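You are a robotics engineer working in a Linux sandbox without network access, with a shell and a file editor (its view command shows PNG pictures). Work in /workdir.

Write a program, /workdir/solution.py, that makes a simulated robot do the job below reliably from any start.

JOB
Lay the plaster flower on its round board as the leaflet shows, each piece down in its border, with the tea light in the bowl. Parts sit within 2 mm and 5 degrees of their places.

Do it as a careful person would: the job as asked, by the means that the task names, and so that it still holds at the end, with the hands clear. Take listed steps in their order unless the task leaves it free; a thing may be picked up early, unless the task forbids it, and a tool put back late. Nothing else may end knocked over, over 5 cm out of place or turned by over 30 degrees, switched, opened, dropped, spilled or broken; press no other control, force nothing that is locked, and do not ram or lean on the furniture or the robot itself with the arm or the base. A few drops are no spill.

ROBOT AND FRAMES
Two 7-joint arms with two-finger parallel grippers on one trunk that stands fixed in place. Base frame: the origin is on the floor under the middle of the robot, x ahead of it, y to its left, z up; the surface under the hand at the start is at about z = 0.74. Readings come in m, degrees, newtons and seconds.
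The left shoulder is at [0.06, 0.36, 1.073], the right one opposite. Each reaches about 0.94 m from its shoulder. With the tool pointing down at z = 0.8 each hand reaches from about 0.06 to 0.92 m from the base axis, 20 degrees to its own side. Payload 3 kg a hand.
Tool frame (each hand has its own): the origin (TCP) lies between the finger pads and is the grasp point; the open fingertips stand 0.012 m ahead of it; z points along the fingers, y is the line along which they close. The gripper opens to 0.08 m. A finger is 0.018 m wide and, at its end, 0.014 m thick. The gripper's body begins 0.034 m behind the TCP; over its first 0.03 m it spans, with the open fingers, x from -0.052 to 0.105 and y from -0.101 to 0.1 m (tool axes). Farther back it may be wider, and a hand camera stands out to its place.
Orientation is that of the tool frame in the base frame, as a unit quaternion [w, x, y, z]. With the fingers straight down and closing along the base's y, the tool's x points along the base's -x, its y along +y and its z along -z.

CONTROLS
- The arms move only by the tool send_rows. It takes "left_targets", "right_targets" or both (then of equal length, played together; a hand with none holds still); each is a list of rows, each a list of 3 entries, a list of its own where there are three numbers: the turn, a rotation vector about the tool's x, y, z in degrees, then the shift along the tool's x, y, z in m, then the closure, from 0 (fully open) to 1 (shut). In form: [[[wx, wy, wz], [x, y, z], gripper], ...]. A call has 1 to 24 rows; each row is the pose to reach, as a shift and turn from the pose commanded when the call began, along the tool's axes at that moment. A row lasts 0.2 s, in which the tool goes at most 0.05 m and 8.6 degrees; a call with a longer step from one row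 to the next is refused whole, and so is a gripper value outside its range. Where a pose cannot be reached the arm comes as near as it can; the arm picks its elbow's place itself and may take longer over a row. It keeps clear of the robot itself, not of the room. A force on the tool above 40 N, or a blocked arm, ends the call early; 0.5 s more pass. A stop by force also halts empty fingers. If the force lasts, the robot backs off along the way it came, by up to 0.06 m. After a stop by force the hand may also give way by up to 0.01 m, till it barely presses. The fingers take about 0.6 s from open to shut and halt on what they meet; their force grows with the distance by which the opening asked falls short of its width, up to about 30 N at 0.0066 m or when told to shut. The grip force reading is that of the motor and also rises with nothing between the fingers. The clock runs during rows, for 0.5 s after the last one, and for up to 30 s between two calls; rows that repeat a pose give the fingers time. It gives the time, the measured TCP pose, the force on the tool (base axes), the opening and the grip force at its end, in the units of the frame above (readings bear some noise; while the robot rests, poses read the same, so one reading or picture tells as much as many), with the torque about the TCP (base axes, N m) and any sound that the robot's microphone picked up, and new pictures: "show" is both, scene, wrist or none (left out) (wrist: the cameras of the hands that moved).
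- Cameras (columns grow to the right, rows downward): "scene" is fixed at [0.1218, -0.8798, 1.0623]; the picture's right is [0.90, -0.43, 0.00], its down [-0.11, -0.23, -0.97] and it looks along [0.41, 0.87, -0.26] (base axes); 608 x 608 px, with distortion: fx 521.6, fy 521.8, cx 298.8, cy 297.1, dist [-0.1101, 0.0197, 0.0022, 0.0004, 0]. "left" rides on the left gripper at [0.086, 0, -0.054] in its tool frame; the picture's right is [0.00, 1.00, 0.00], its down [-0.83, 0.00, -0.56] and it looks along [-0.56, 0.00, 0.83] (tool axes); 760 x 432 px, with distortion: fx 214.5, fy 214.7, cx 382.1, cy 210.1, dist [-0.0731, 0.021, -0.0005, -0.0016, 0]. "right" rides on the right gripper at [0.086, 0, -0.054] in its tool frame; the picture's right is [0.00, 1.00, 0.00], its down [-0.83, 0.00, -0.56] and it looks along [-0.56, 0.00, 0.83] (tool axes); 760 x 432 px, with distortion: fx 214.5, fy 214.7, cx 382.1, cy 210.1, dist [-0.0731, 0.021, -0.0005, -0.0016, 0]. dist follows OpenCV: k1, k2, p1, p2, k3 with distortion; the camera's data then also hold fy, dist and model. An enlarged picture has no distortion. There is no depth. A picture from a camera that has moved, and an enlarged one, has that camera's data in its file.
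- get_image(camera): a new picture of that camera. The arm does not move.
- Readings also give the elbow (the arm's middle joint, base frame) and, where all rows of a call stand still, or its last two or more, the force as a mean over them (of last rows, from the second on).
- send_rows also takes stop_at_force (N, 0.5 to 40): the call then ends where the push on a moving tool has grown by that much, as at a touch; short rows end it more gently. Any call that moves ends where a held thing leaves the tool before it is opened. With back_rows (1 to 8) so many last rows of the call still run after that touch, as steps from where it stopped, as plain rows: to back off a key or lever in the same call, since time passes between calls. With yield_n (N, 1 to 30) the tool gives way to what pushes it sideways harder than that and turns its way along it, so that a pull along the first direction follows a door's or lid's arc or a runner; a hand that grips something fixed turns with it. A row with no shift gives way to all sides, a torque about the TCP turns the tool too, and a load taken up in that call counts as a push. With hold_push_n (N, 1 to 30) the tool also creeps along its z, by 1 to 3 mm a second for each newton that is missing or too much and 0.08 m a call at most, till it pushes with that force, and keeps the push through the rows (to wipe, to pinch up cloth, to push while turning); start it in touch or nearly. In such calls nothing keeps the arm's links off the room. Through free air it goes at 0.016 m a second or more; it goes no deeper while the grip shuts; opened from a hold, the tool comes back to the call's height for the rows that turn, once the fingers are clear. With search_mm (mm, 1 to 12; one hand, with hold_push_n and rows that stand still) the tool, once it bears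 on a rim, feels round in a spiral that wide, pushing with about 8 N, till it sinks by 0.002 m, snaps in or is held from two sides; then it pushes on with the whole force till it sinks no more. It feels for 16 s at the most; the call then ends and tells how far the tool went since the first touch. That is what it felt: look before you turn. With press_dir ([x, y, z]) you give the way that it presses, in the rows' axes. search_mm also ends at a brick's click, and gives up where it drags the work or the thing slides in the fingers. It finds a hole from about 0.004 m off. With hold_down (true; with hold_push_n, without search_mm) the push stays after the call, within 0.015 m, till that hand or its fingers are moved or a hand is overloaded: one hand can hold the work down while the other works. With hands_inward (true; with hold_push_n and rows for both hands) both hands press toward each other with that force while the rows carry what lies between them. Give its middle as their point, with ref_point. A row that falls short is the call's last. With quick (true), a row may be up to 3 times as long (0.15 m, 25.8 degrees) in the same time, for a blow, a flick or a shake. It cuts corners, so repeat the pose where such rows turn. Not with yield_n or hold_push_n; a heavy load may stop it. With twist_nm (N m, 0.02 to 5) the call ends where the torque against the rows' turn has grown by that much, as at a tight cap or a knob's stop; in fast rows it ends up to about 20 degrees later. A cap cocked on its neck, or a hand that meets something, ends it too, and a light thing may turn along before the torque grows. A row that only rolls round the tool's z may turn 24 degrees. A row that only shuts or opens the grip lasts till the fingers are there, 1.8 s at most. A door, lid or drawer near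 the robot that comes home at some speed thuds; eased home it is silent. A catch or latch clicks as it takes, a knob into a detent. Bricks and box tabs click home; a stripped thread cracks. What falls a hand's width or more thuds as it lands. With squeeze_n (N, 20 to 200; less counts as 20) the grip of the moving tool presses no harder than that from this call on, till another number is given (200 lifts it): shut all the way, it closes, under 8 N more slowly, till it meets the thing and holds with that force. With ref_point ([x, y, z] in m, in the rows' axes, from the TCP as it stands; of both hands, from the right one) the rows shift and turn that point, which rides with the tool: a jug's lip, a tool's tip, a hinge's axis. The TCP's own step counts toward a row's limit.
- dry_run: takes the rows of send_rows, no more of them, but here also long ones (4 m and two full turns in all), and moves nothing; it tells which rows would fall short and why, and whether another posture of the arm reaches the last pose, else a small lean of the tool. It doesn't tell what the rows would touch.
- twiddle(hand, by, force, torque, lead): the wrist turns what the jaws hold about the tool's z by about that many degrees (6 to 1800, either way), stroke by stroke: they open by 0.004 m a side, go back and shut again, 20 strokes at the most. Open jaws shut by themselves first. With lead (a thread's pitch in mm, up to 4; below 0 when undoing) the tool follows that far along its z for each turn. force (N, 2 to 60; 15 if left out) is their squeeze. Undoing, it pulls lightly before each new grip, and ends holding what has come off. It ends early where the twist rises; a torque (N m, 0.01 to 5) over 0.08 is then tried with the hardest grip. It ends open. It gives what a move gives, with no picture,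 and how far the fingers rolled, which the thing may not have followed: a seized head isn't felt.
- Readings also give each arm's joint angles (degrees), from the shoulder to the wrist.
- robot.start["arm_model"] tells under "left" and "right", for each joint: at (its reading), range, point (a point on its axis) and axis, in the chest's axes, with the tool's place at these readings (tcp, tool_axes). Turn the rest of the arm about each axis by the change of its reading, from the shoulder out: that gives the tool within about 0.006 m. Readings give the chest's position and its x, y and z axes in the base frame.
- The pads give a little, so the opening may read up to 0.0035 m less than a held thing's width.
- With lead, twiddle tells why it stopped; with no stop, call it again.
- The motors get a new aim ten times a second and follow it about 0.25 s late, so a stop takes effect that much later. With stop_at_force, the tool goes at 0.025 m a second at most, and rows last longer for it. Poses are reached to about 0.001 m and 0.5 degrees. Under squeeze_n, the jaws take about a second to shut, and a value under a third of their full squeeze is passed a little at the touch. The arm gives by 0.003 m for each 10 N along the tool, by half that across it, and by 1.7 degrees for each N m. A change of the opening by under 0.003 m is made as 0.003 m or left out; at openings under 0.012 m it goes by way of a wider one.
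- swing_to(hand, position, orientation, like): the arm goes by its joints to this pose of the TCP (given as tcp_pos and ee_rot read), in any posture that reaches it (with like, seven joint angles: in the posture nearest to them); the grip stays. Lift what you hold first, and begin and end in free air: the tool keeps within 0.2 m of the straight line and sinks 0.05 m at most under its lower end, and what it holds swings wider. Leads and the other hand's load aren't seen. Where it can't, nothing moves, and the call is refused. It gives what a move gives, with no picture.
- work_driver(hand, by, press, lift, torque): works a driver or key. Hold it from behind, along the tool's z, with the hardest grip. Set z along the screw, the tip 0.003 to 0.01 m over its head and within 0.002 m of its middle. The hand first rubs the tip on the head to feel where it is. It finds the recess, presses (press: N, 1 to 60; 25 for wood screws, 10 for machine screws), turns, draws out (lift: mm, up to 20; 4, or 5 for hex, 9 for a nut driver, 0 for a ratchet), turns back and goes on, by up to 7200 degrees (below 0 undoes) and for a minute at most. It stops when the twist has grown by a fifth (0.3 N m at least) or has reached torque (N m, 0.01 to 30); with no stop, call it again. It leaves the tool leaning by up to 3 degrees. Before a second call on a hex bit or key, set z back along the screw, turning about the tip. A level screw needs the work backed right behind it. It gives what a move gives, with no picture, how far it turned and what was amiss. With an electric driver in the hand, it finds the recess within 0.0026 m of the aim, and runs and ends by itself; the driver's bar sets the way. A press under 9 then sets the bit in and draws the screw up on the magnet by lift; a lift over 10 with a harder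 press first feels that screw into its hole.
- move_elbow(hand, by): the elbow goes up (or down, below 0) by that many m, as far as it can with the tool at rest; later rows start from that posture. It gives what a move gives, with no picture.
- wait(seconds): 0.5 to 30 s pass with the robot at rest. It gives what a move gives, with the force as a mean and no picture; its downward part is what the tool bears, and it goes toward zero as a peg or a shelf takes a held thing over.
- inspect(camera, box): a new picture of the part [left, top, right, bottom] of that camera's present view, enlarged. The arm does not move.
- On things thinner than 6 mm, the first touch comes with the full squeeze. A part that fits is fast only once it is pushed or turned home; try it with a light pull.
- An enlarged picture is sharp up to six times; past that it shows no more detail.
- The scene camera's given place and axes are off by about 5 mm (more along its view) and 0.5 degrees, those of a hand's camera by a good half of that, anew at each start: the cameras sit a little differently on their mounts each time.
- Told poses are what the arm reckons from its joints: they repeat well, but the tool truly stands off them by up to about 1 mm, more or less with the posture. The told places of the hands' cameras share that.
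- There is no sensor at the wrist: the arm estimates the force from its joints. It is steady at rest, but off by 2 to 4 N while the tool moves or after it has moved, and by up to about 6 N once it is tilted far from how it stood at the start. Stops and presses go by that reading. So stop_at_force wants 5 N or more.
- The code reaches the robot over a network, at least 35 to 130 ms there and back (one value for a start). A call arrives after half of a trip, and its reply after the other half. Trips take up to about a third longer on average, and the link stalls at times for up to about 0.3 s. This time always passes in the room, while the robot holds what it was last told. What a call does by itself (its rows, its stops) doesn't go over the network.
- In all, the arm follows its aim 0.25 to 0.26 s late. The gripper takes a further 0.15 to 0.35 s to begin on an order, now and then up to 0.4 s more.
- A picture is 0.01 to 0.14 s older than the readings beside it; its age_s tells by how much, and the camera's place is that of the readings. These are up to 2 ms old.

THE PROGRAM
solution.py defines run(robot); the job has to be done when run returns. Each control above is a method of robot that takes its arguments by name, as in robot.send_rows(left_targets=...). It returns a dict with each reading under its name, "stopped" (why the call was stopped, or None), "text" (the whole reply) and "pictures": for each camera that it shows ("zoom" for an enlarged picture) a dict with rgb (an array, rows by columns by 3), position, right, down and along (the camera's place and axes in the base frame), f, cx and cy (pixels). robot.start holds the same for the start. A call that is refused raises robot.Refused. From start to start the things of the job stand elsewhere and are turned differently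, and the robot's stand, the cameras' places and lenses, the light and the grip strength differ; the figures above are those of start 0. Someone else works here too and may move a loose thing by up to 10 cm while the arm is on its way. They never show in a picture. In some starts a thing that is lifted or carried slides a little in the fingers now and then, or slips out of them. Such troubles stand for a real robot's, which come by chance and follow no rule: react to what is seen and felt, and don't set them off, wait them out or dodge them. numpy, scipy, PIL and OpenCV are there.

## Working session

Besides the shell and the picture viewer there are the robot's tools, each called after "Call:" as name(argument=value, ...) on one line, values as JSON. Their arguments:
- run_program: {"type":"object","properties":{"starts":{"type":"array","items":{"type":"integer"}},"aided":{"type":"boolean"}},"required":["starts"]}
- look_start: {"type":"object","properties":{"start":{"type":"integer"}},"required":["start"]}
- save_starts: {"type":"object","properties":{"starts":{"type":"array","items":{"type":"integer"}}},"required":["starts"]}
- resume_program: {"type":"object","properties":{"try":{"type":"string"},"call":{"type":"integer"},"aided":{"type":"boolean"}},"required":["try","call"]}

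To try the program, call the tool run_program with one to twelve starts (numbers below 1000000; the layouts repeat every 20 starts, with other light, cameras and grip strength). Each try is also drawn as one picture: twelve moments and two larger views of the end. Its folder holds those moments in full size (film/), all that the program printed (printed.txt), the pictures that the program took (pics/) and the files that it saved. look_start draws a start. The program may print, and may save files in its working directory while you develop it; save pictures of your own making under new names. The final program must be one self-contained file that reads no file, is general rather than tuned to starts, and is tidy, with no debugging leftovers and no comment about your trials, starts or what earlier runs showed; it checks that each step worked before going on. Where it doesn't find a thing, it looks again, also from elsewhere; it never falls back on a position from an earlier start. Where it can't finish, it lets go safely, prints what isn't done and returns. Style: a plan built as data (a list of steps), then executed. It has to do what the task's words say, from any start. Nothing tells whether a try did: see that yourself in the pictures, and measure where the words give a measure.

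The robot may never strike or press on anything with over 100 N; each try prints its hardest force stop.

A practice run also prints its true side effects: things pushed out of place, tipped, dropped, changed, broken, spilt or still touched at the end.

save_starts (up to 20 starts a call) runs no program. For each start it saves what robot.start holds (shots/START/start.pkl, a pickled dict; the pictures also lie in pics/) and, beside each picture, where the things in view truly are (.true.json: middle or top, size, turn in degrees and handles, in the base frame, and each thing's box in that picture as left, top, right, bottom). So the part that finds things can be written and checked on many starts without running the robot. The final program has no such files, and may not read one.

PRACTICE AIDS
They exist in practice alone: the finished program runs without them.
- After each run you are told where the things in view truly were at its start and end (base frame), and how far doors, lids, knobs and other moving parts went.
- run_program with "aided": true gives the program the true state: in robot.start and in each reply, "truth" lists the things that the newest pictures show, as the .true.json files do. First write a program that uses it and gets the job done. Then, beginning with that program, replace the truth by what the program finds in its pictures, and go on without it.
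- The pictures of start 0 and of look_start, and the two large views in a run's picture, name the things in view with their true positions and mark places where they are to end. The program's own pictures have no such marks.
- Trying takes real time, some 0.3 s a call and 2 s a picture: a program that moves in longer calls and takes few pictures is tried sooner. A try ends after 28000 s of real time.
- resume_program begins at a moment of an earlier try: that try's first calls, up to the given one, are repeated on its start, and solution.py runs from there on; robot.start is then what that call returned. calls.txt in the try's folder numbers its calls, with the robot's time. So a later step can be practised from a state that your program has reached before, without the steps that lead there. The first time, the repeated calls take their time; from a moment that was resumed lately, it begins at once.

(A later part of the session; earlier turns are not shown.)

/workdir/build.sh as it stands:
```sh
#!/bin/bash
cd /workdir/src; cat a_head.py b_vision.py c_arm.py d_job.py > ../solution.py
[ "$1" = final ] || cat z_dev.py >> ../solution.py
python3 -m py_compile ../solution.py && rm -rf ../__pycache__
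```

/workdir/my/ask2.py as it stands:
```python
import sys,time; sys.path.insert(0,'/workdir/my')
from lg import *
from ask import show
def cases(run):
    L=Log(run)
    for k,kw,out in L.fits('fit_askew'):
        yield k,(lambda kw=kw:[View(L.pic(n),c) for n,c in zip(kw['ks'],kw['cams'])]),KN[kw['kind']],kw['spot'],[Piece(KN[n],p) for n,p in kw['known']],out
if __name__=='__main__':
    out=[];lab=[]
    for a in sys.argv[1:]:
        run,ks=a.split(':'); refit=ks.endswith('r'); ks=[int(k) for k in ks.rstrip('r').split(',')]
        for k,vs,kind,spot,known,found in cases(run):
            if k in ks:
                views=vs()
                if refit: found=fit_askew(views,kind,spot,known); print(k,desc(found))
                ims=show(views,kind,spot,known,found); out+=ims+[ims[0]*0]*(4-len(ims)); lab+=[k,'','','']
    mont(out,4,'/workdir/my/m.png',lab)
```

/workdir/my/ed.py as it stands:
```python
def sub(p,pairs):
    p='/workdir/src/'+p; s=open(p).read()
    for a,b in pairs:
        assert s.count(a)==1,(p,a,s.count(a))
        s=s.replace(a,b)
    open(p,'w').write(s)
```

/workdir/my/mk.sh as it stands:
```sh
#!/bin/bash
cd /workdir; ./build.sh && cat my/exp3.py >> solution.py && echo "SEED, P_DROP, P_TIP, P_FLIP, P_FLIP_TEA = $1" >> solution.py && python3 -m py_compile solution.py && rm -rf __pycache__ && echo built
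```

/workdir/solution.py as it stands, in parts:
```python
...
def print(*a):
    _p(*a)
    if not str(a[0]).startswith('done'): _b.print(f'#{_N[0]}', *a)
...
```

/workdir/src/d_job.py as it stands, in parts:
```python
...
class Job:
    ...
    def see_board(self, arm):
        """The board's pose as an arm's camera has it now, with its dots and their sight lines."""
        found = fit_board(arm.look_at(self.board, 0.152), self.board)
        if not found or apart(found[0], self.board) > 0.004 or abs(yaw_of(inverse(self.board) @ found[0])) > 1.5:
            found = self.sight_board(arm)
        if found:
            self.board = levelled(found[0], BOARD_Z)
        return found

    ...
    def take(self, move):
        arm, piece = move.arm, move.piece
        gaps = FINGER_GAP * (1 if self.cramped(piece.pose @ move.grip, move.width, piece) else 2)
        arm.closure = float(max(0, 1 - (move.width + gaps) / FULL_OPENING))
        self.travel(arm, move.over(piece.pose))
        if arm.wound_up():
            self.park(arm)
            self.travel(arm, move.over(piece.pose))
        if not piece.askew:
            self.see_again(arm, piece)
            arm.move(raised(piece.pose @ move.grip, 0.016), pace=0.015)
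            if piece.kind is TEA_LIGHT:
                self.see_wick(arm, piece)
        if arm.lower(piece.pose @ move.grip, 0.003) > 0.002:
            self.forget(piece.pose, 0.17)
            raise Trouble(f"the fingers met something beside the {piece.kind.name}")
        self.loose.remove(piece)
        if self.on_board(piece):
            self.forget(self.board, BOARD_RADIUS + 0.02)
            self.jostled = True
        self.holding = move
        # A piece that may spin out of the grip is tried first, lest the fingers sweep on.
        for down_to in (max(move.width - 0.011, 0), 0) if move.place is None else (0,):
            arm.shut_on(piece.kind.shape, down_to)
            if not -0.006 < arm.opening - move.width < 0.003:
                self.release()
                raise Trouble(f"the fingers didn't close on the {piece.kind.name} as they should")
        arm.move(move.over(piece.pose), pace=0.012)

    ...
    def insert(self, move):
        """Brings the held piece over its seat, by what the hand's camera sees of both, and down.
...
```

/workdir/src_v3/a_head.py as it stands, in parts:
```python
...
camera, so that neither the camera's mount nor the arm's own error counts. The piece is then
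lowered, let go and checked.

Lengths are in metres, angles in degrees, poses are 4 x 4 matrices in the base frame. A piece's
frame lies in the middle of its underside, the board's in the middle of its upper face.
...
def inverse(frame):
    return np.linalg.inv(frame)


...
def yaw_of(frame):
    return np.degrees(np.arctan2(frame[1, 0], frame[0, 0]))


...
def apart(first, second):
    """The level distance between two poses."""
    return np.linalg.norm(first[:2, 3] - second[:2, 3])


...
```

Call:
run_program(starts=[31,33,35,37])

```text
start 31: the program ran to its end; ended at 1243 s after 793 calls; force stops 0; side effects: none; picture: runs/022_start31/film.png
truly, at the start (base frame, m): flower board middle [0.475, 0.1, 0.749], turned -90.0 degrees; pink plaster petal middle [0.443, 0.356, 0.749], turned -58.0 degrees; orange plaster petal middle [0.687, -0.097, 0.749], turned -148.0 degrees; pink plaster petal middle [0.584, 0.375, 0.749], turned 154.0 degrees; orange plaster petal middle [0.382, -0.122, 0.749], turned 94.0 degrees; pink plaster petal middle [0.587, 0.305, 0.749], turned 175.0 degrees; orange plaster petal middle [0.433, -0.343, 0.749], turned -38.0 degrees; green plaster leaf middle [0.458, -0.147, 0.749], turned 174.0 degrees; yellow plaster leaf middle [0.373, 0.314, 0.749], turned 76.0 degrees; green plaster leaf middle [0.374, -0.241, 0.749], turned 109.0 degrees; yellow plaster leaf middle [0.575, 0.497, 0.749], turned 72.0 degrees; green plaster leaf middle [0.679, -0.215, 0.749], turned -157.0 degrees; yellow plaster leaf middle [0.663, 0.383, 0.749], turned -85.0 degrees; lamp bowl middle [0.547, 0.579, 0.751], turned -121.0 degrees; tea light middle [0.601, -0.112, 0.749], turned -11.0 degrees; leaflet middle [0.816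, 0.19, 0.873], turned -94.0 degrees
truly, at the end (base frame, m): flower board middle [0.475, 0.1, 0.749], turned -90.0 degrees; pink plaster petal middle [0.475, 0.029, 0.761], turned -90.0 degrees; orange plaster petal middle [0.414, 0.064, 0.761], turned -150.0 degrees; pink plaster petal middle [0.537, 0.135, 0.761], turned 30.0 degrees; orange plaster petal middle [0.476, 0.171, 0.761], turned 90.0 degrees; pink plaster petal middle [0.414, 0.135, 0.761], turned 150.0 degrees; orange plaster petal middle [0.537, 0.065, 0.761], turned -31.0 degrees; green plaster leaf middle [0.364, 0.1, 0.761], turned -180.0 degrees; yellow plaster leaf middle [0.42, 0.005, 0.761], turned 60.0 degrees; green plaster leaf middle [0.53, 0.004, 0.761], turned 120.0 degrees; yellow plaster leaf middle [0.585, 0.1, 0.761], turned 0.0 degrees; green plaster leaf middle [0.529, 0.195, 0.761], turned -120.0 degrees; yellow plaster leaf middle [0.42, 0.195, 0.761], turned -60.0 degrees; lamp bowl middle [0.476, 0.1, 0.763], turned -131.0 degrees; tea light middle [0.475, 0.1, 0.775], turned 32.0 degrees
#60 DROP lamp bowl at r=113
#61 trouble: forced drop
#97 DROP pink petal at r=81
#98 trouble: forced drop
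#116 one pink petal lies askew
#201 DROP orange petal at r=60
#202 trouble: forced drop
#220 one orange petal lies askew
#230 trouble: the right arm was stopped: stopped in row 12 (right hand): the held thing left the tool; the commanded pose is now the measured one
#314 DROP green leaf at r=127
#315 trouble: forced drop
#333 one green leaf lies askew
#359 one green leaf lies askew
#386 one green leaf lies askew
#412 one green leaf lies askew
#500 DROP yellow leaf at r=47
#501 trouble: forced drop
#519 one yellow leaf lies askew
#520 the lamp bowl has to make way for the yellow leaf
#548 one yellow leaf lies askew
#679 DROP tea light at r=75
#680 trouble: forced drop
#698 one tea light lies askew
#705 trouble: the fingers didn't close on the tea light as they should
#723 one tea light lies askew
#793 the flower is laid

start 33: the program ran to its end; ended at 898 s after 578 calls; force stops 0; side effects: none; picture: runs/022_start33/film.png
truly, at the start (base frame, m): flower board middle [0.434, -0.083, 0.749], turned 4.0 degrees; pink plaster petal middle [0.307, 0.163, 0.749], turned 130.0 degrees; orange plaster petal middle [0.723, -0.407, 0.749], turned -25.0 degrees; pink plaster petal middle [0.522, 0.352, 0.749], turned 133.0 degrees; orange plaster petal middle [0.339, -0.387, 0.749], turned -123.0 degrees; pink plaster petal middle [0.543, 0.16, 0.749], turned -48.0 degrees; orange plaster petal middle [0.568, -0.448, 0.749], turned -177.0 degrees; green plaster leaf middle [0.309, -0.289, 0.749], turned 93.0 degrees; yellow plaster leaf middle [0.393, 0.119, 0.749], turned 19.0 degrees; green plaster leaf middle [0.499, -0.376, 0.749], turned -139.0 degrees; yellow plaster leaf middle [0.322, 0.317, 0.749], turned 49.0 degrees; green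 plaster leaf middle [0.568, -0.317, 0.749], turned -90.0 degrees; yellow plaster leaf middle [0.459, 0.242, 0.749], turned -166.0 degrees; lamp bowl middle [0.708, 0.379, 0.751], turned -169.0 degrees; tea light middle [0.385, -0.295, 0.749], turned -98.0 degrees; leaflet middle [0.763, 0.029, 0.873], turned -100.0 degrees
truly, at the end (base frame, m): flower board middle [0.434, -0.083, 0.749], turned 4.0 degrees; pink plaster petal middle [0.395, -0.024, 0.761], turned 124.0 degrees; orange plaster petal middle [0.465, -0.019, 0.761], turned 64.0 degrees; pink plaster petal middle [0.505, -0.078, 0.761], turned 4.0 degrees; orange plaster petal middle [0.474, -0.142, 0.761], turned -57.0 degrees; pink plaster petal middle [0.403, -0.146, 0.761], turned -115.0 degrees; orange plaster petal middle [0.363, -0.087, 0.761], turned -176.0 degrees; green plaster leaf middle [0.336, -0.034, 0.761], turned 154.0 degrees; yellow plaster leaf middle [0.533, -0.131, 0.761], turned -26.0 degrees; green plaster leaf middle [0.525, -0.022, 0.761], turned -146.0 degrees; yellow plaster leaf middle [0.342, -0.144, 0.761], turned 34.0 degrees; green plaster leaf middle [0.441, -0.193, 0.761], turned -87.0 degrees; yellow plaster leaf middle [0.427, 0.028, 0.761], turned 94.0 degrees; lamp bowl middle [0.434, -0.083, 0.763], turned 163.0 degrees; tea light middle [0.434, -0.084, 0.775], turned -72.0 degrees
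#59 DROP lamp bowl at r=123
#60 trouble: forced drop
#98 DROP pink petal at r=136
#99 trouble: forced drop
#181 DROP orange petal at r=77
#182 trouble: forced drop
#263 DROP green leaf at r=128
#264 trouble: forced drop
#282 one green leaf lies askew
#300 trouble: the green leaf isn't where it was
#375 DROP yellow leaf at r=82
#376 trouble: forced drop
#467 DROP tea light at r=74
#468 trouble: forced drop
#513 one tea light lies askew
#578 the flower is laid

start 35: the program ran to its end; ended at 1411 s after 825 calls; force stops 0; side effects: none; picture: runs/022_start35/film.png
truly, at the start (base frame, m): flower board middle [0.519, 0.032, 0.749], turned -174.0 degrees; pink plaster petal middle [0.369, 0.275, 0.749], turned -167.0 degrees; orange plaster petal middle [0.603, -0.429, 0.749], turned -1.0 degrees; pink plaster petal middle [0.409, 0.47, 0.749], turned 64.0 degrees; orange plaster petal middle [0.46, -0.422, 0.749], turned 88.0 degrees; pink plaster petal middle [0.512, 0.273, 0.749], turned -3.0 degrees; orange plaster petal middle [0.657, -0.201, 0.749], turned 176.0 degrees; green plaster leaf middle [0.363, -0.319, 0.749], turned -37.0 degrees; yellow plaster leaf middle [0.698, 0.379, 0.749], turned -118.0 degrees; green plaster leaf middle [0.727, -0.267, 0.749], turned -111.0 degrees; yellow plaster leaf middle [0.614, 0.321, 0.749], turned -96.0 degrees; green plaster leaf middle [0.426, -0.274, 0.749], turned 85.0 degrees; yellow plaster leaf middle [0.401, 0.356, 0.749], turned -75.0 degrees; lamp bowl middle [0.552, 0.408, 0.751], turned -60.0 degrees; tea light middle [0.549, -0.304, 0.749], turned -87.0 degrees; leaflet middle [0.813, 0.056, 0.873], turned -94.0 degrees
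truly, at the end (base frame, m): flower board middle [0.519, 0.032, 0.749], turned -174.0 degrees; pink plaster petal middle [0.448, 0.024, 0.761], turned -174.0 degrees; orange plaster petal middle [0.589, 0.039, 0.761], turned 7.0 degrees; pink plaster petal middle [0.547, 0.097, 0.761], turned 65.0 degrees; orange plaster petal middle [0.477, 0.088, 0.761], turned 126.0 degrees; pink plaster petal middle [0.56, -0.025, 0.761], turned -54.0 degrees; orange plaster petal middle [0.489, -0.033, 0.761], turned -114.0 degrees; green plaster leaf middle [0.619, -0.013, 0.761], turned -24.0 degrees; yellow plaster leaf middle [0.608, 0.096, 0.761], turned -144.0 degrees; green plaster leaf middle [0.43, -0.033, 0.761], turned -144.0 degrees; yellow plaster leaf middle [0.53, -0.078, 0.761], turned -84.0 degrees; green plaster leaf middle [0.507, 0.14, 0.761], turned 96.0 degrees; yellow plaster leaf middle [0.418, 0.077, 0.761], turned -24.0 degrees; lamp bowl middle [0.519, 0.031, 0.763], turned -96.0 degrees; tea light middle [0.519, 0.031, 0.775], turned 158.0 degrees
#65 DROP lamp bowl at r=113
#66 trouble: forced drop
#84 one lamp bowl lies askew
#127 DROP pink petal at r=95
#128 trouble: forced drop
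#146 one pink petal lies askew
#235 DROP orange petal at r=68
#236 trouble: forced drop
#336 DROP green leaf at r=72
#337 trouble: forced drop
#357 one green leaf lies askew
#385 one green leaf lies askew
#478 DROP yellow leaf at r=34
#479 trouble: forced drop
#497 one yellow leaf lies askew
#593 DROP tea light at r=75
#594 trouble: forced drop
#651 one tea light lies askew
#718 trouble: the tea light stands upside down
#774 one tea light lies askew
#825 the flower is laid

start 37: the program ran to its end; ended at 1691 s after 973 calls; force stops 0; side effects: none; picture: runs/022_start37/film.png
truly, at the start (base frame, m): flower board middle [0.644, 0.048, 0.749], turned -91.0 degrees; pink plaster petal middle [0.525, 0.255, 0.749], turned 4.0 degrees; orange plaster petal middle [0.542, -0.272, 0.749], turned 172.0 degrees; pink plaster petal middle [0.653, 0.264, 0.749], turned -129.0 degrees; orange plaster petal middle [0.452, -0.215, 0.749], turned -16.0 degrees; pink plaster petal middle [0.755, 0.264, 0.749], turned 100.0 degrees; orange plaster petal middle [0.626, -0.435, 0.749], turned -90.0 degrees; green plaster leaf middle [0.866, -0.235, 0.749], turned -129.0 degrees; yellow plaster leaf middle [0.548, 0.338, 0.749], turned 85.0 degrees; green plaster leaf middle [0.455, -0.377, 0.749], turned -110.0 degrees; yellow plaster leaf middle [0.804, 0.365, 0.749], turned 63.0 degrees; green plaster leaf middle [0.722, -0.221, 0.749], turned -174.0 degrees; yellow plaster leaf middle [0.56, 0.439, 0.749], turned 6.0 degrees; lamp bowl middle [0.671, 0.492, 0.751], turned -118.0 degrees; tea light middle [0.702, -0.335, 0.749], turned -84.0 degrees; leaflet middle [0.932, 0.056, 0.873], turned -84.0 degrees
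truly, at the end (base frame, m): flower board middle [0.644, 0.048, 0.749], turned -91.0 degrees; pink plaster petal middle [0.705, 0.082, 0.761], turned 28.0 degrees; orange plaster petal middle [0.582, 0.013, 0.761], turned -152.0 degrees; pink plaster petal middle [0.642, -0.024, 0.761], turned -92.0 degrees; orange plaster petal middle [0.645, 0.118, 0.761], turned 88.0 degrees; pink plaster petal middle [0.584, 0.085, 0.761], turned 148.0 degrees; orange plaster petal middle [0.705, 0.011, 0.761], turned -31.0 degrees; green plaster leaf middle [0.701, 0.142, 0.761], turned -121.0 degrees; yellow plaster leaf middle [0.586, -0.047, 0.761], turned 58.0 degrees; green plaster leaf middle [0.697, -0.05, 0.761], turned -61.0 degrees; yellow plaster leaf middle [0.591, 0.144, 0.761], turned -61.0 degrees; green plaster leaf middle [0.533, 0.05, 0.761], turned 179.0 degrees; yellow plaster leaf middle [0.753, 0.045, 0.761], turned -1.0 degrees; lamp bowl middle [0.644, 0.047, 0.763], turned -173.0 degrees; tea light middle [0.645, 0.047, 0.775], turned 30.0 degrees
#76 DROP lamp bowl at r=118
#77 trouble: forced drop
#95 one lamp bowl lies askew
#119 trouble: the left arm was stopped: stopped in row 9 (left hand): the held thing left the tool; the commanded pose is now the measured one
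#155 DROP pink petal at r=116
#156 trouble: forced drop
#251 DROP orange petal at r=119
#252 trouble: forced drop
#293 trouble: the right arm was stopped: stopped in row 7 (right hand): the held thing left the tool; the commanded pose is now the measured one
#348 DROP green leaf at r=126
#349 trouble: forced drop
#378 trouble: the green leaf isn't where it was
#448 DROP yellow leaf at r=47
#449 trouble: forced drop
#539 DROP tea light at r=73
#540 trouble: forced drop
#654 trouble: no tea light is to be seen
#752 trouble: no tea light is to be seen
#771 one tea light lies askew
#853 trouble: the tea light stands upside down
#922 one tea light lies askew
#973 the flower is laid
```

```bash
cd /workdir; for r in 37 35 33; do echo == $r; sed -n '/DROP tea/,$p' runs/022_start$r/dev.txt | grep -A0 "ASKEW\|share\|WICK\|choose\|shut_on" | cut -c1-200 | head -34; done
```

```text
== 37
   #541 t=784.0 shut_on: -> 0.4 force 0.0
--
      share 0.44
   #561 ASKEW tea light 4 spot [682.  12.] None
--
      share 0.85
      share 0.66
   #580 ASKEW tea light 4 spot [382.  139.5] None
--
      share 0.52
      share 0.35
   #602 ASKEW tea light 4 spot [ 382. -144.] None
--
      share 0.57
      share 0.58
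   #628 ASKEW tea light 4 spot [ 391. -342.] None
--
      share 0.58
      share 0.39
   #646 ASKEW tea light 4 spot [ 395.5 -175.5] None
--
      share 0.44
   #673 ASKEW tea light 4 spot [682.  12.] None
--
      share 0.85
      share 0.67
   #693 ASKEW tea light 4 spot [382.  136.5] None
--
      share 0.53
      share 0.57
   #727 ASKEW tea light 4 spot [ 391. -342.] None
--
      share 0.59
      share 0.37
== 35
   #595 t=953.6 shut_on: -> 0.0 force 16.3
--
      share 0.76
      share 0.38
   #613 ASKEW tea light 4 spot [265.  385.5] None
--
      share -0.37
   #632 ASKEW tea light 4 spot [280.  238.5] None
--
      share 0.49
      share 0.05
   #651 ASKEW tea light 4 spot [530.5 -51. ] [508.82 -26.95 763.72] yaw -52.59 tilt 55.13
--
   #652 t=1081.0 choose: right tea light cost 12.20 RELAY from [508.82 -26.95 763.72] yaw -52.59 tilt 55.13 to [ 528.13 -239.52  742.35] yaw -108.41 tilt 7.13 w 37.9 hand [515.95 -26.51 788.69] yaw -1
--
   #655 t=1106.1 shut_on: -> 36.2 force 20.5
   #656 t=1107.4 shut_on: -> 36.2 force 21.5
--
      share -0.13
   #685 ASKEW tea light 4 spot [277.  238.5] None
--
   #714 t=1206.1 choose: right tea light cost 0.08 direct from [ 528.69 -244.81  740.  ] yaw -0.00 tilt 0.00 to [519.35  32.25 766.  ] yaw 35.87 tilt 0.00 w 38.0 hand [ 528.69 -244.81  762.2 ] yaw 60.
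--
      WICK 0.006 level 0.61
--
   #720 t=1218.8 choose: right tea light cost 14.16 RELAY from [ 529.73 -245.26  757.4 ] yaw -0.00 tilt 180.00 to [ 465.26 -303.91  763.26] yaw -15.77 tilt 107.00 w 38.0 hand [ 528.41 -250.16  759.58]
--
   #723 t=1229.7 shut_on: -> 36.5 force 20.9
   #724 t=1230.9 shut_on: -> 36.5 force 20.2
--
      share 0.03
   #752 ASKEW tea light 4 spot [278.5 238.5] None
--
      share 0.94
== 33
   #469 t=733.1 shut_on: -> 0.0 force 31.8
--
      share 0.57
      share 0.02
   #513 ASKEW tea light 4 spot [ 434.5 -165. ] [ 433.82 -151.82  763.71] yaw 40.71 tilt 35.20
--
   #514 t=810.9 choose: right tea light cost 5.21 RELAY from [ 433.82 -151.82  763.71] yaw 40.71 tilt 35.20 to [ 450.95 -291.79  747.16] yaw 19.96 tilt 22.20 w 37.9 hand [ 435.33 -151.06  786.47] yaw 
--
   #517 t=838.9 shut_on: -> 36.4 force 17.7
   #518 t=840.1 shut_on: -> 36.4 force 17.8
--
   #542 t=856.5 choose: right tea light cost 0.20 direct from [ 434.11 -294.44  740.  ] yaw 0.00 tilt 0.00 to [434.73 -83.5  766.  ] yaw 48.60 tilt 0.00 w 38.0 hand [ 434.11 -294.44  762.2 ] yaw 60.00
--
      WICK 0.0907 level 0.89
--
   #548 t=870.5 shut_on: -> 36.7 force 18.1
```

```bash
cd /workdir; sed -n '/DROP tea/,$p' runs/022_start37/dev.txt | grep "ASKEW\|WICK\|choose" | tail -8 | cut -c1-200; python3 my/ask2.py 022_start37:561,771 022_start35:651 022_start33:513
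```

```text
      WICK 0.0066 level 0.66
   #855 t=1476.2 choose: right tea light cost 14.17 RELAY from [ 452.19 -129.89  757.4 ] yaw -0.00 tilt 180.00 to [ 506.59 -200.66  763.26] yaw 0.44 tilt 107.00 w 38.0 hand [ 453.5  -134.79  759.58] y
   #880 ASKEW tea light 4 spot [ 385. -366.] None
   #899 ASKEW tea light 4 spot [382. 135.] None
   #922 ASKEW tea light 4 spot [ 520. -207.] [ 510.01 -194.08  759.  ] yaw -174.15 tilt 89.64
   #923 t=1610.6 choose: right tea light cost 4.21 RELAY from [ 510.01 -194.08  759.  ] yaw -174.15 tilt 89.64 to [ 588.07 -221.95  748.81] yaw -108.79 tilt 27.64 w 38.0 hand [ 510.85 -204.44  762.68]
   #937 t=1653.9 choose: right tea light cost 0.07 direct from [ 588.05 -219.43  740.  ] yaw 0.00 tilt 0.00 to [644.45  47.62 766.  ] yaw 28.92 tilt 0.00 w 38.0 hand [ 588.05 -219.43  762.2 ] yaw 60.0
      WICK 0.0928 level 0.78
```

View /workdir/my/m.png

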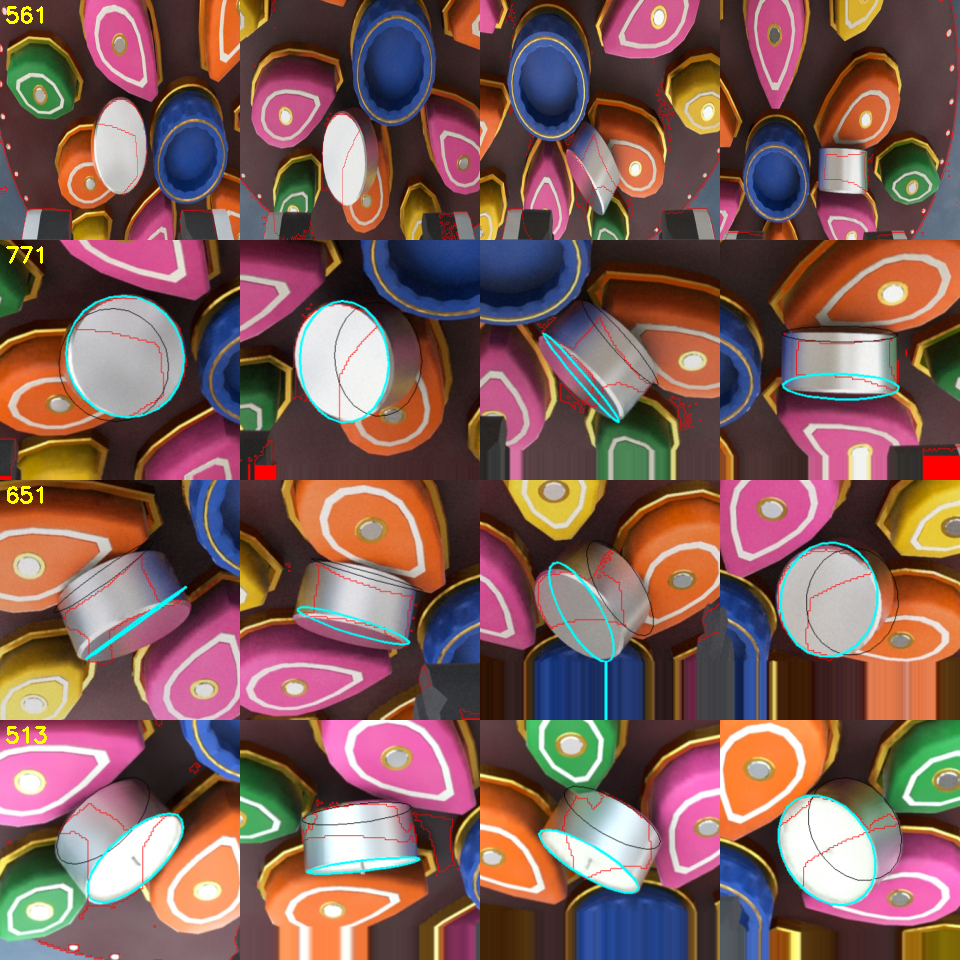

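```bash
cd /workdir; rm -rf src_v4; cp -r src src_v4; my/mk.sh "3, 0, 1, 0.2, 0.5"
```

```text
built
```

Call:
run_program(starts=[24,38])

```text
start 24: the program ran to its end; ended at 1149 s after 666 calls; force stops 0; side effects: none; picture: runs/023_start24/film.png
truly, at the start (base frame, m): flower board middle [0.427, 0.043, 0.749], turned -91.0 degrees; pink plaster petal middle [0.331, 0.326, 0.749], turned -105.0 degrees; orange plaster petal middle [0.564, -0.277, 0.749], turned 129.0 degrees; pink plaster petal middle [0.455, 0.466, 0.749], turned -2.0 degrees; orange plaster petal middle [0.431, -0.249, 0.749], turned -120.0 degrees; pink plaster petal middle [0.433, 0.255, 0.749], turned 135.0 degrees; orange plaster petal middle [0.573, -0.185, 0.749], turned 74.0 degrees; green plaster leaf middle [0.33, -0.163, 0.749], turned -72.0 degrees; yellow plaster leaf middle [0.288, 0.246, 0.749], turned -11.0 degrees; green plaster leaf middle [0.372, -0.319, 0.749], turned -169.0 degrees; yellow plaster leaf middle [0.418, 0.343, 0.749], turned -29.0 degrees; green plaster leaf middle [0.415, -0.159, 0.749], turned 11.0 degrees; yellow plaster leaf middle [0.564, 0.306, 0.749], turned 1.0 degrees; lamp bowl middle [0.3, 0.494, 0.751], turned 40.0 degrees; tea light middle [0.348, -0.382, 0.749], turned -130.0 degrees; leaflet middle [0.734, 0.021, 0.873], turned -93.0 degrees
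truly, at the end (base frame, m): flower board middle [0.427, 0.043, 0.749], turned -91.0 degrees; pink plaster petal middle [0.427, -0.028, 0.761], turned -91.0 degrees; orange plaster petal middle [0.366, 0.008, 0.761], turned -151.0 degrees; pink plaster petal middle [0.366, 0.079, 0.761], turned 149.0 degrees; orange plaster petal middle [0.488, 0.006, 0.761], turned -31.0 degrees; pink plaster petal middle [0.489, 0.078, 0.761], turned 29.0 degrees; orange plaster petal middle [0.428, 0.114, 0.761], turned 90.0 degrees; green plaster leaf middle [0.481, -0.053, 0.761], turned -61.0 degrees; yellow plaster leaf middle [0.373, 0.138, 0.761], turned -60.0 degrees; green plaster leaf middle [0.483, 0.137, 0.761], turned -120.0 degrees; yellow plaster leaf middle [0.371, -0.051, 0.761], turned 60.0 degrees; green plaster leaf middle [0.317, 0.044, 0.761], turned -1.0 degrees; yellow plaster leaf middle [0.537, 0.041, 0.761], turned -1.0 degrees; lamp bowl middle [0.427, 0.042, 0.763], turned -70.0 degrees; tea light middle [0.426, 0.042, 0.775], turned -61.0 degrees
#59 TIP lamp bowl to 73
#63 trouble: the fingers didn't close on the lamp bowl as they should
#88 TIP pink petal to 73
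#118 one pink petal lies askew
#119 TIP pink petal to 152
#144 one pink petal lies askew
#172 one pink petal lies askew
#253 TIP orange petal to 60
#347 TIP green leaf to 73
#373 one green leaf lies askew
#450 TIP yellow leaf to 73
#478 one yellow leaf lies askew
#508 one yellow leaf lies askew
#588 TIP tea light to 73
#613 one tea light lies askew
#666 the flower is laid

start 38: the program ran to its end; ended at 869 s after 540 calls; force stops 0; side effects: none; picture: runs/023_start38/film.png
truly, at the start (base frame, m): flower board middle [0.475, -0.1, 0.749], turned -90.0 degrees; pink plaster petal middle [0.31, 0.098, 0.749], turned -159.0 degrees; orange plaster petal middle [0.438, -0.554, 0.749], turned -7.0 degrees; pink plaster petal middle [0.636, 0.102, 0.749], turned 139.0 degrees; orange plaster petal middle [0.462, -0.352, 0.749], turned 91.0 degrees; pink plaster petal middle [0.48, 0.281, 0.749], turned -104.0 degrees; orange plaster petal middle [0.38, -0.304, 0.749], turned -14.0 degrees; green plaster leaf middle [0.465, -0.459, 0.749], turned 138.0 degrees; yellow plaster leaf middle [0.686, 0.236, 0.749], turned 80.0 degrees; green plaster leaf middle [0.375, -0.454, 0.749], turned -79.0 degrees; yellow plaster leaf middle [0.398, 0.282, 0.749], turned -35.0 degrees; green plaster leaf middle [0.278, -0.244, 0.749], turned 113.0 degrees; yellow plaster leaf middle [0.614, 0.203, 0.749], turned -29.0 degrees; lamp bowl middle [0.416, 0.122, 0.751], turned -48.0 degrees; tea light middle [0.696, -0.487, 0.749], turned -89.0 degrees; leaflet middle [0.777, -0.199, 0.873], turned -92.0 degrees
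truly, at the end (base frame, m): flower board middle [0.475, -0.1, 0.749], turned -90.0 degrees; pink plaster petal middle [0.476, -0.171, 0.761], turned -90.0 degrees; orange plaster petal middle [0.476, -0.029, 0.761], turned 90.0 degrees; pink plaster petal middle [0.537, -0.065, 0.761], turned 30.0 degrees; orange plaster petal middle [0.414, -0.135, 0.761], turned -150.0 degrees; pink plaster petal middle [0.414, -0.065, 0.761], turned 150.0 degrees; orange plaster petal middle [0.536, -0.135, 0.761], turned -30.0 degrees; green plaster leaf middle [0.364, -0.1, 0.761], turned 180.0 degrees; yellow plaster leaf middle [0.42, -0.195, 0.761], turned 60.0 degrees; green plaster leaf middle [0.53, -0.005, 0.761], turned 60.0 degrees; yellow plaster leaf middle [0.42, -0.004, 0.761], turned -60.0 degrees; green plaster leaf middle [0.529, -0.195, 0.761], turned 120.0 degrees; yellow plaster leaf middle [0.584, -0.1, 0.761], turned 0.0 degrees; lamp bowl middle [0.475, -0.1, 0.763], turned -31.0 degrees; tea light middle [0.475, -0.1, 0.775], turned -49.0 degrees
#60 TIP lamp bowl to 73
#94 TIP pink petal to 73
#174 TIP orange petal to 73
#248 TIP green leaf to 73
#273 one green leaf lies askew
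#352 TIP yellow leaf to 73
#377 one yellow leaf lies askew
#456 TIP tea light to 73
#489 one tea light lies askew
#540 the flower is laid
```

```bash
cd /workdir; grep -n -A9 "TIP lamp bowl" runs/023_start24/dev.txt | cut -c1-220; grep -n -A8 "TIP lamp bowl" runs/023_start38/dev.txt | cut -c1-160; diff -r src src_v4 && echo same
```

```text
38:TIP lamp bowl to 73
39-   #61 t=83.7 lower: left 0.22 mm force [1.4, 2.5, -4.5] joints [-9.0, 20.5, 0.1, 152.8, -49.6, 51.9, -7.0]
40-   #62 t=85.3 shut_on: -> 43.0 force 0.1
41-   #63 t=86.8 open_to: 63.0 -> 63.0 force 0.1
42-trouble: the fingers didn't close on the lamp bowl as they should
43-   #67 t=92.6 look_for: lamp bowl [250.8  555.26 740.85] yaw 0.00 tilt 0.10
44-   #67 t=92.6 scan: left 14 loose, tubs [[0.82, 0.58]]
45-   #68 t=92.6 choose: left lamp bowl cost 1.96 direct from [250.7  555.57 740.  ] yaw 0.00 tilt 0.00 to [427.27  42.34 752.  ] yaw -105.67 tilt 0.00 w 54.0 hand [251.73 555.57 763.92] yaw 0.00 tilt 15.00 -> [426.99  4
46-   #70 t=95.7 look_for: lamp bowl [250.65 555.76 740.35] yaw 0.00 tilt 0.12
47-   #72 t=99.6 lower: left -0.12 mm force [-0.8, 0.1, -1.5] joints [-31.0, 11.7, -15.1, 166.8, -31.8, 14.6, -14.1]
40:TIP lamp bowl to 73
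41-   #63 t=85.6 lower: left 0.42 mm force [0.8, -0.6, -0.7] joints [7.3, 26.6, 19.4, 138.1, 22.1, 33.1, -144.5]
42-   #64 t=87.2 shut_on: -> 53.0 force 34.6
43-   #65 t=88.3 shut_on: -> 53.0 force 34.5
44-   #68 t=96.8 lower: left 0.11 mm force [0.3, 0.4, -0.8] joints [64.7, 24.1, -29.3, 146.1, -88.1, 35.2, -16.5]
45-   #69 t=98.5 lower: left 0.01 mm force [0.4, 0.1, 1.1] joints [64.4, 25.3, -28.8, 145.4, -86.9, 35.0, -17.0]
46-   #70 t=100.0 open_to: 63.0 -> 62.8 force 0.0
47-   #74 t=106.9 look_for: lamp bowl [477.68 222.62 740.92] yaw 0.00 tilt 0.20
48-   #74 t=106.9 scan: left 14 loose, tubs []
same
```

```bash
cd /workdir; cat > /tmp/e4.py <<'E'
import sys; sys.path.insert(0,'/workdir/my')
from ed import sub
sub('a_head.py',[
("""lowered, let go and checked.

""","""lowered, let go and checked. A piece that was moved or slipped is sought anew; if it lies askew,
it is first set flat on the bare table.

"""),
])
sub('d_job.py',[
("""        if not found or apart(found[0], self.board) > 0.004 or abs(yaw_of(inverse(self.board) @ found[0])) > 1.5:
""","""        if (not found or apart(found[0], self.board) > 0.004
                or abs(yaw_of(inverse(self.board) @ found[0])) > 1.5):
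"""),
("""        # A piece that may spin out of the grip is tried first, lest the fingers sweep on.
""","""        # An unusual grip is first shut only part of the way, in case the piece spins out of it.
"""),
])
E
python3 /tmp/e4.py; ./build.sh final; awk 'length>110{print FILENAME": "FNR}' solution.py; python3 - <<'E'
import ast,re
s=open('/workdir/solution.py').read(); t=ast.parse(s)
names=set()
for n in ast.walk(t):
    if isinstance(n,(ast.FunctionDef,ast.ClassDef)): names.add(n.name)
    elif isinstance(n,ast.alias): names.add(n.asname or n.name)
    elif isinstance(n,ast.Name) and isinstance(n.ctx,ast.Store): names.add(n.id)
    elif isinstance(n,ast.Attribute) and isinstance(n.ctx,ast.Store): names.add(n.attr)
    elif isinstance(n,ast.arg): names.add(n.arg)
print('used once:',[n for n in sorted(names) if len(re.findall(r'\b'+n+r'\b',s))<2])
print(re.findall(r'(?i).*(?:open\(|pickle|truth|debug|todo|trial|start \d).*',s))
E
grep -n "#" solution.py | grep -v -- "# --" | cut -c1-130; wc -l solution.py; md5sum solution.py
```

```text
used once: []
[]
121:    outline: np.ndarray     # seen from above
123:    mark: np.ndarray        # the middle of the line drawn on its top, or its rim's outer edge
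124:    mark_width: object      # that line's or rim's width: per edge, or the same all round
125:    period: int             # the turn after which it looks the same; 0 if it is round
126:    widest_at: float        # where along its length the fingers take it
127:    tip_height: float       # how far over its underside the fingertips stay
128:    sinks: float            # how deep it sits in its seat
129:    squeeze: float = 200    # the hardest grip that it bears, in newtons
166:    hues: tuple             # None for a white thing
167:    saturation: float       # the least for a coloured thing, the most for a white one
168:    contrast: tuple         # the mix of red, green and blue in which its mark stands out bright
184:    askew: bool = False     # it leans on something, or lies on its side or its face
190:    seat: np.ndarray        # in the board's frame, or in the frame of the piece that it lies in
191:    within: object = None   # the place of that piece
200:# The leaflet's steps 2 to 7; its step 1 is the bare board.
211:# The board has a coloured dot in each border, and white dots round its edge.
704:# A hand's frame is its tool frame turned over: z points up the fingers, x away from the camera.
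717:PICTURE_CLEAR_ROWS = 0.62   # the share of a hand camera's picture above the fingers
948:CARRY_Z = 0.785         # the underside of a carried piece passes over all that lies on the board
949:FINGER_GAP = 0.006      # between an open finger and its piece
950:ENTRY_GAP = 0.004       # between a piece and its border at the last look
951:MOST_TILT = 7           # of a piece that counts as lying flat
954:MOST_REPEATS = 7        # of one and the same trouble within a step
963:    grip: np.ndarray        # the hand's pose in the piece's frame
964:    width: float            # of the piece between the fingers
965:    target: np.ndarray      # the piece's pose at the end
978:    done: object = None     # the test of its effect; None if one untroubled action is all it takes
1065:        self.tubs = []          # where something tall stands
1067:        self.laid = {}          # each filled place, with its piece's pose in the board's frame
1068:        self.known_table = []   # points that are surely on the table
1069:        self.last_seen = None   # where a piece went missing
1070:        self.holding = None     # the move whose piece is in a hand
1071:        self.jostled = False    # whether a piece was taken off the board since the last review
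1205:            # The pattern repeats every third of a turn: keep the places' names as they were.
1531:        # An unusual grip is first shut only part of the way, in case the piece spins out of it.
1735 solution.py
09f633781256f96a23330d35372119fc  solution.py
```

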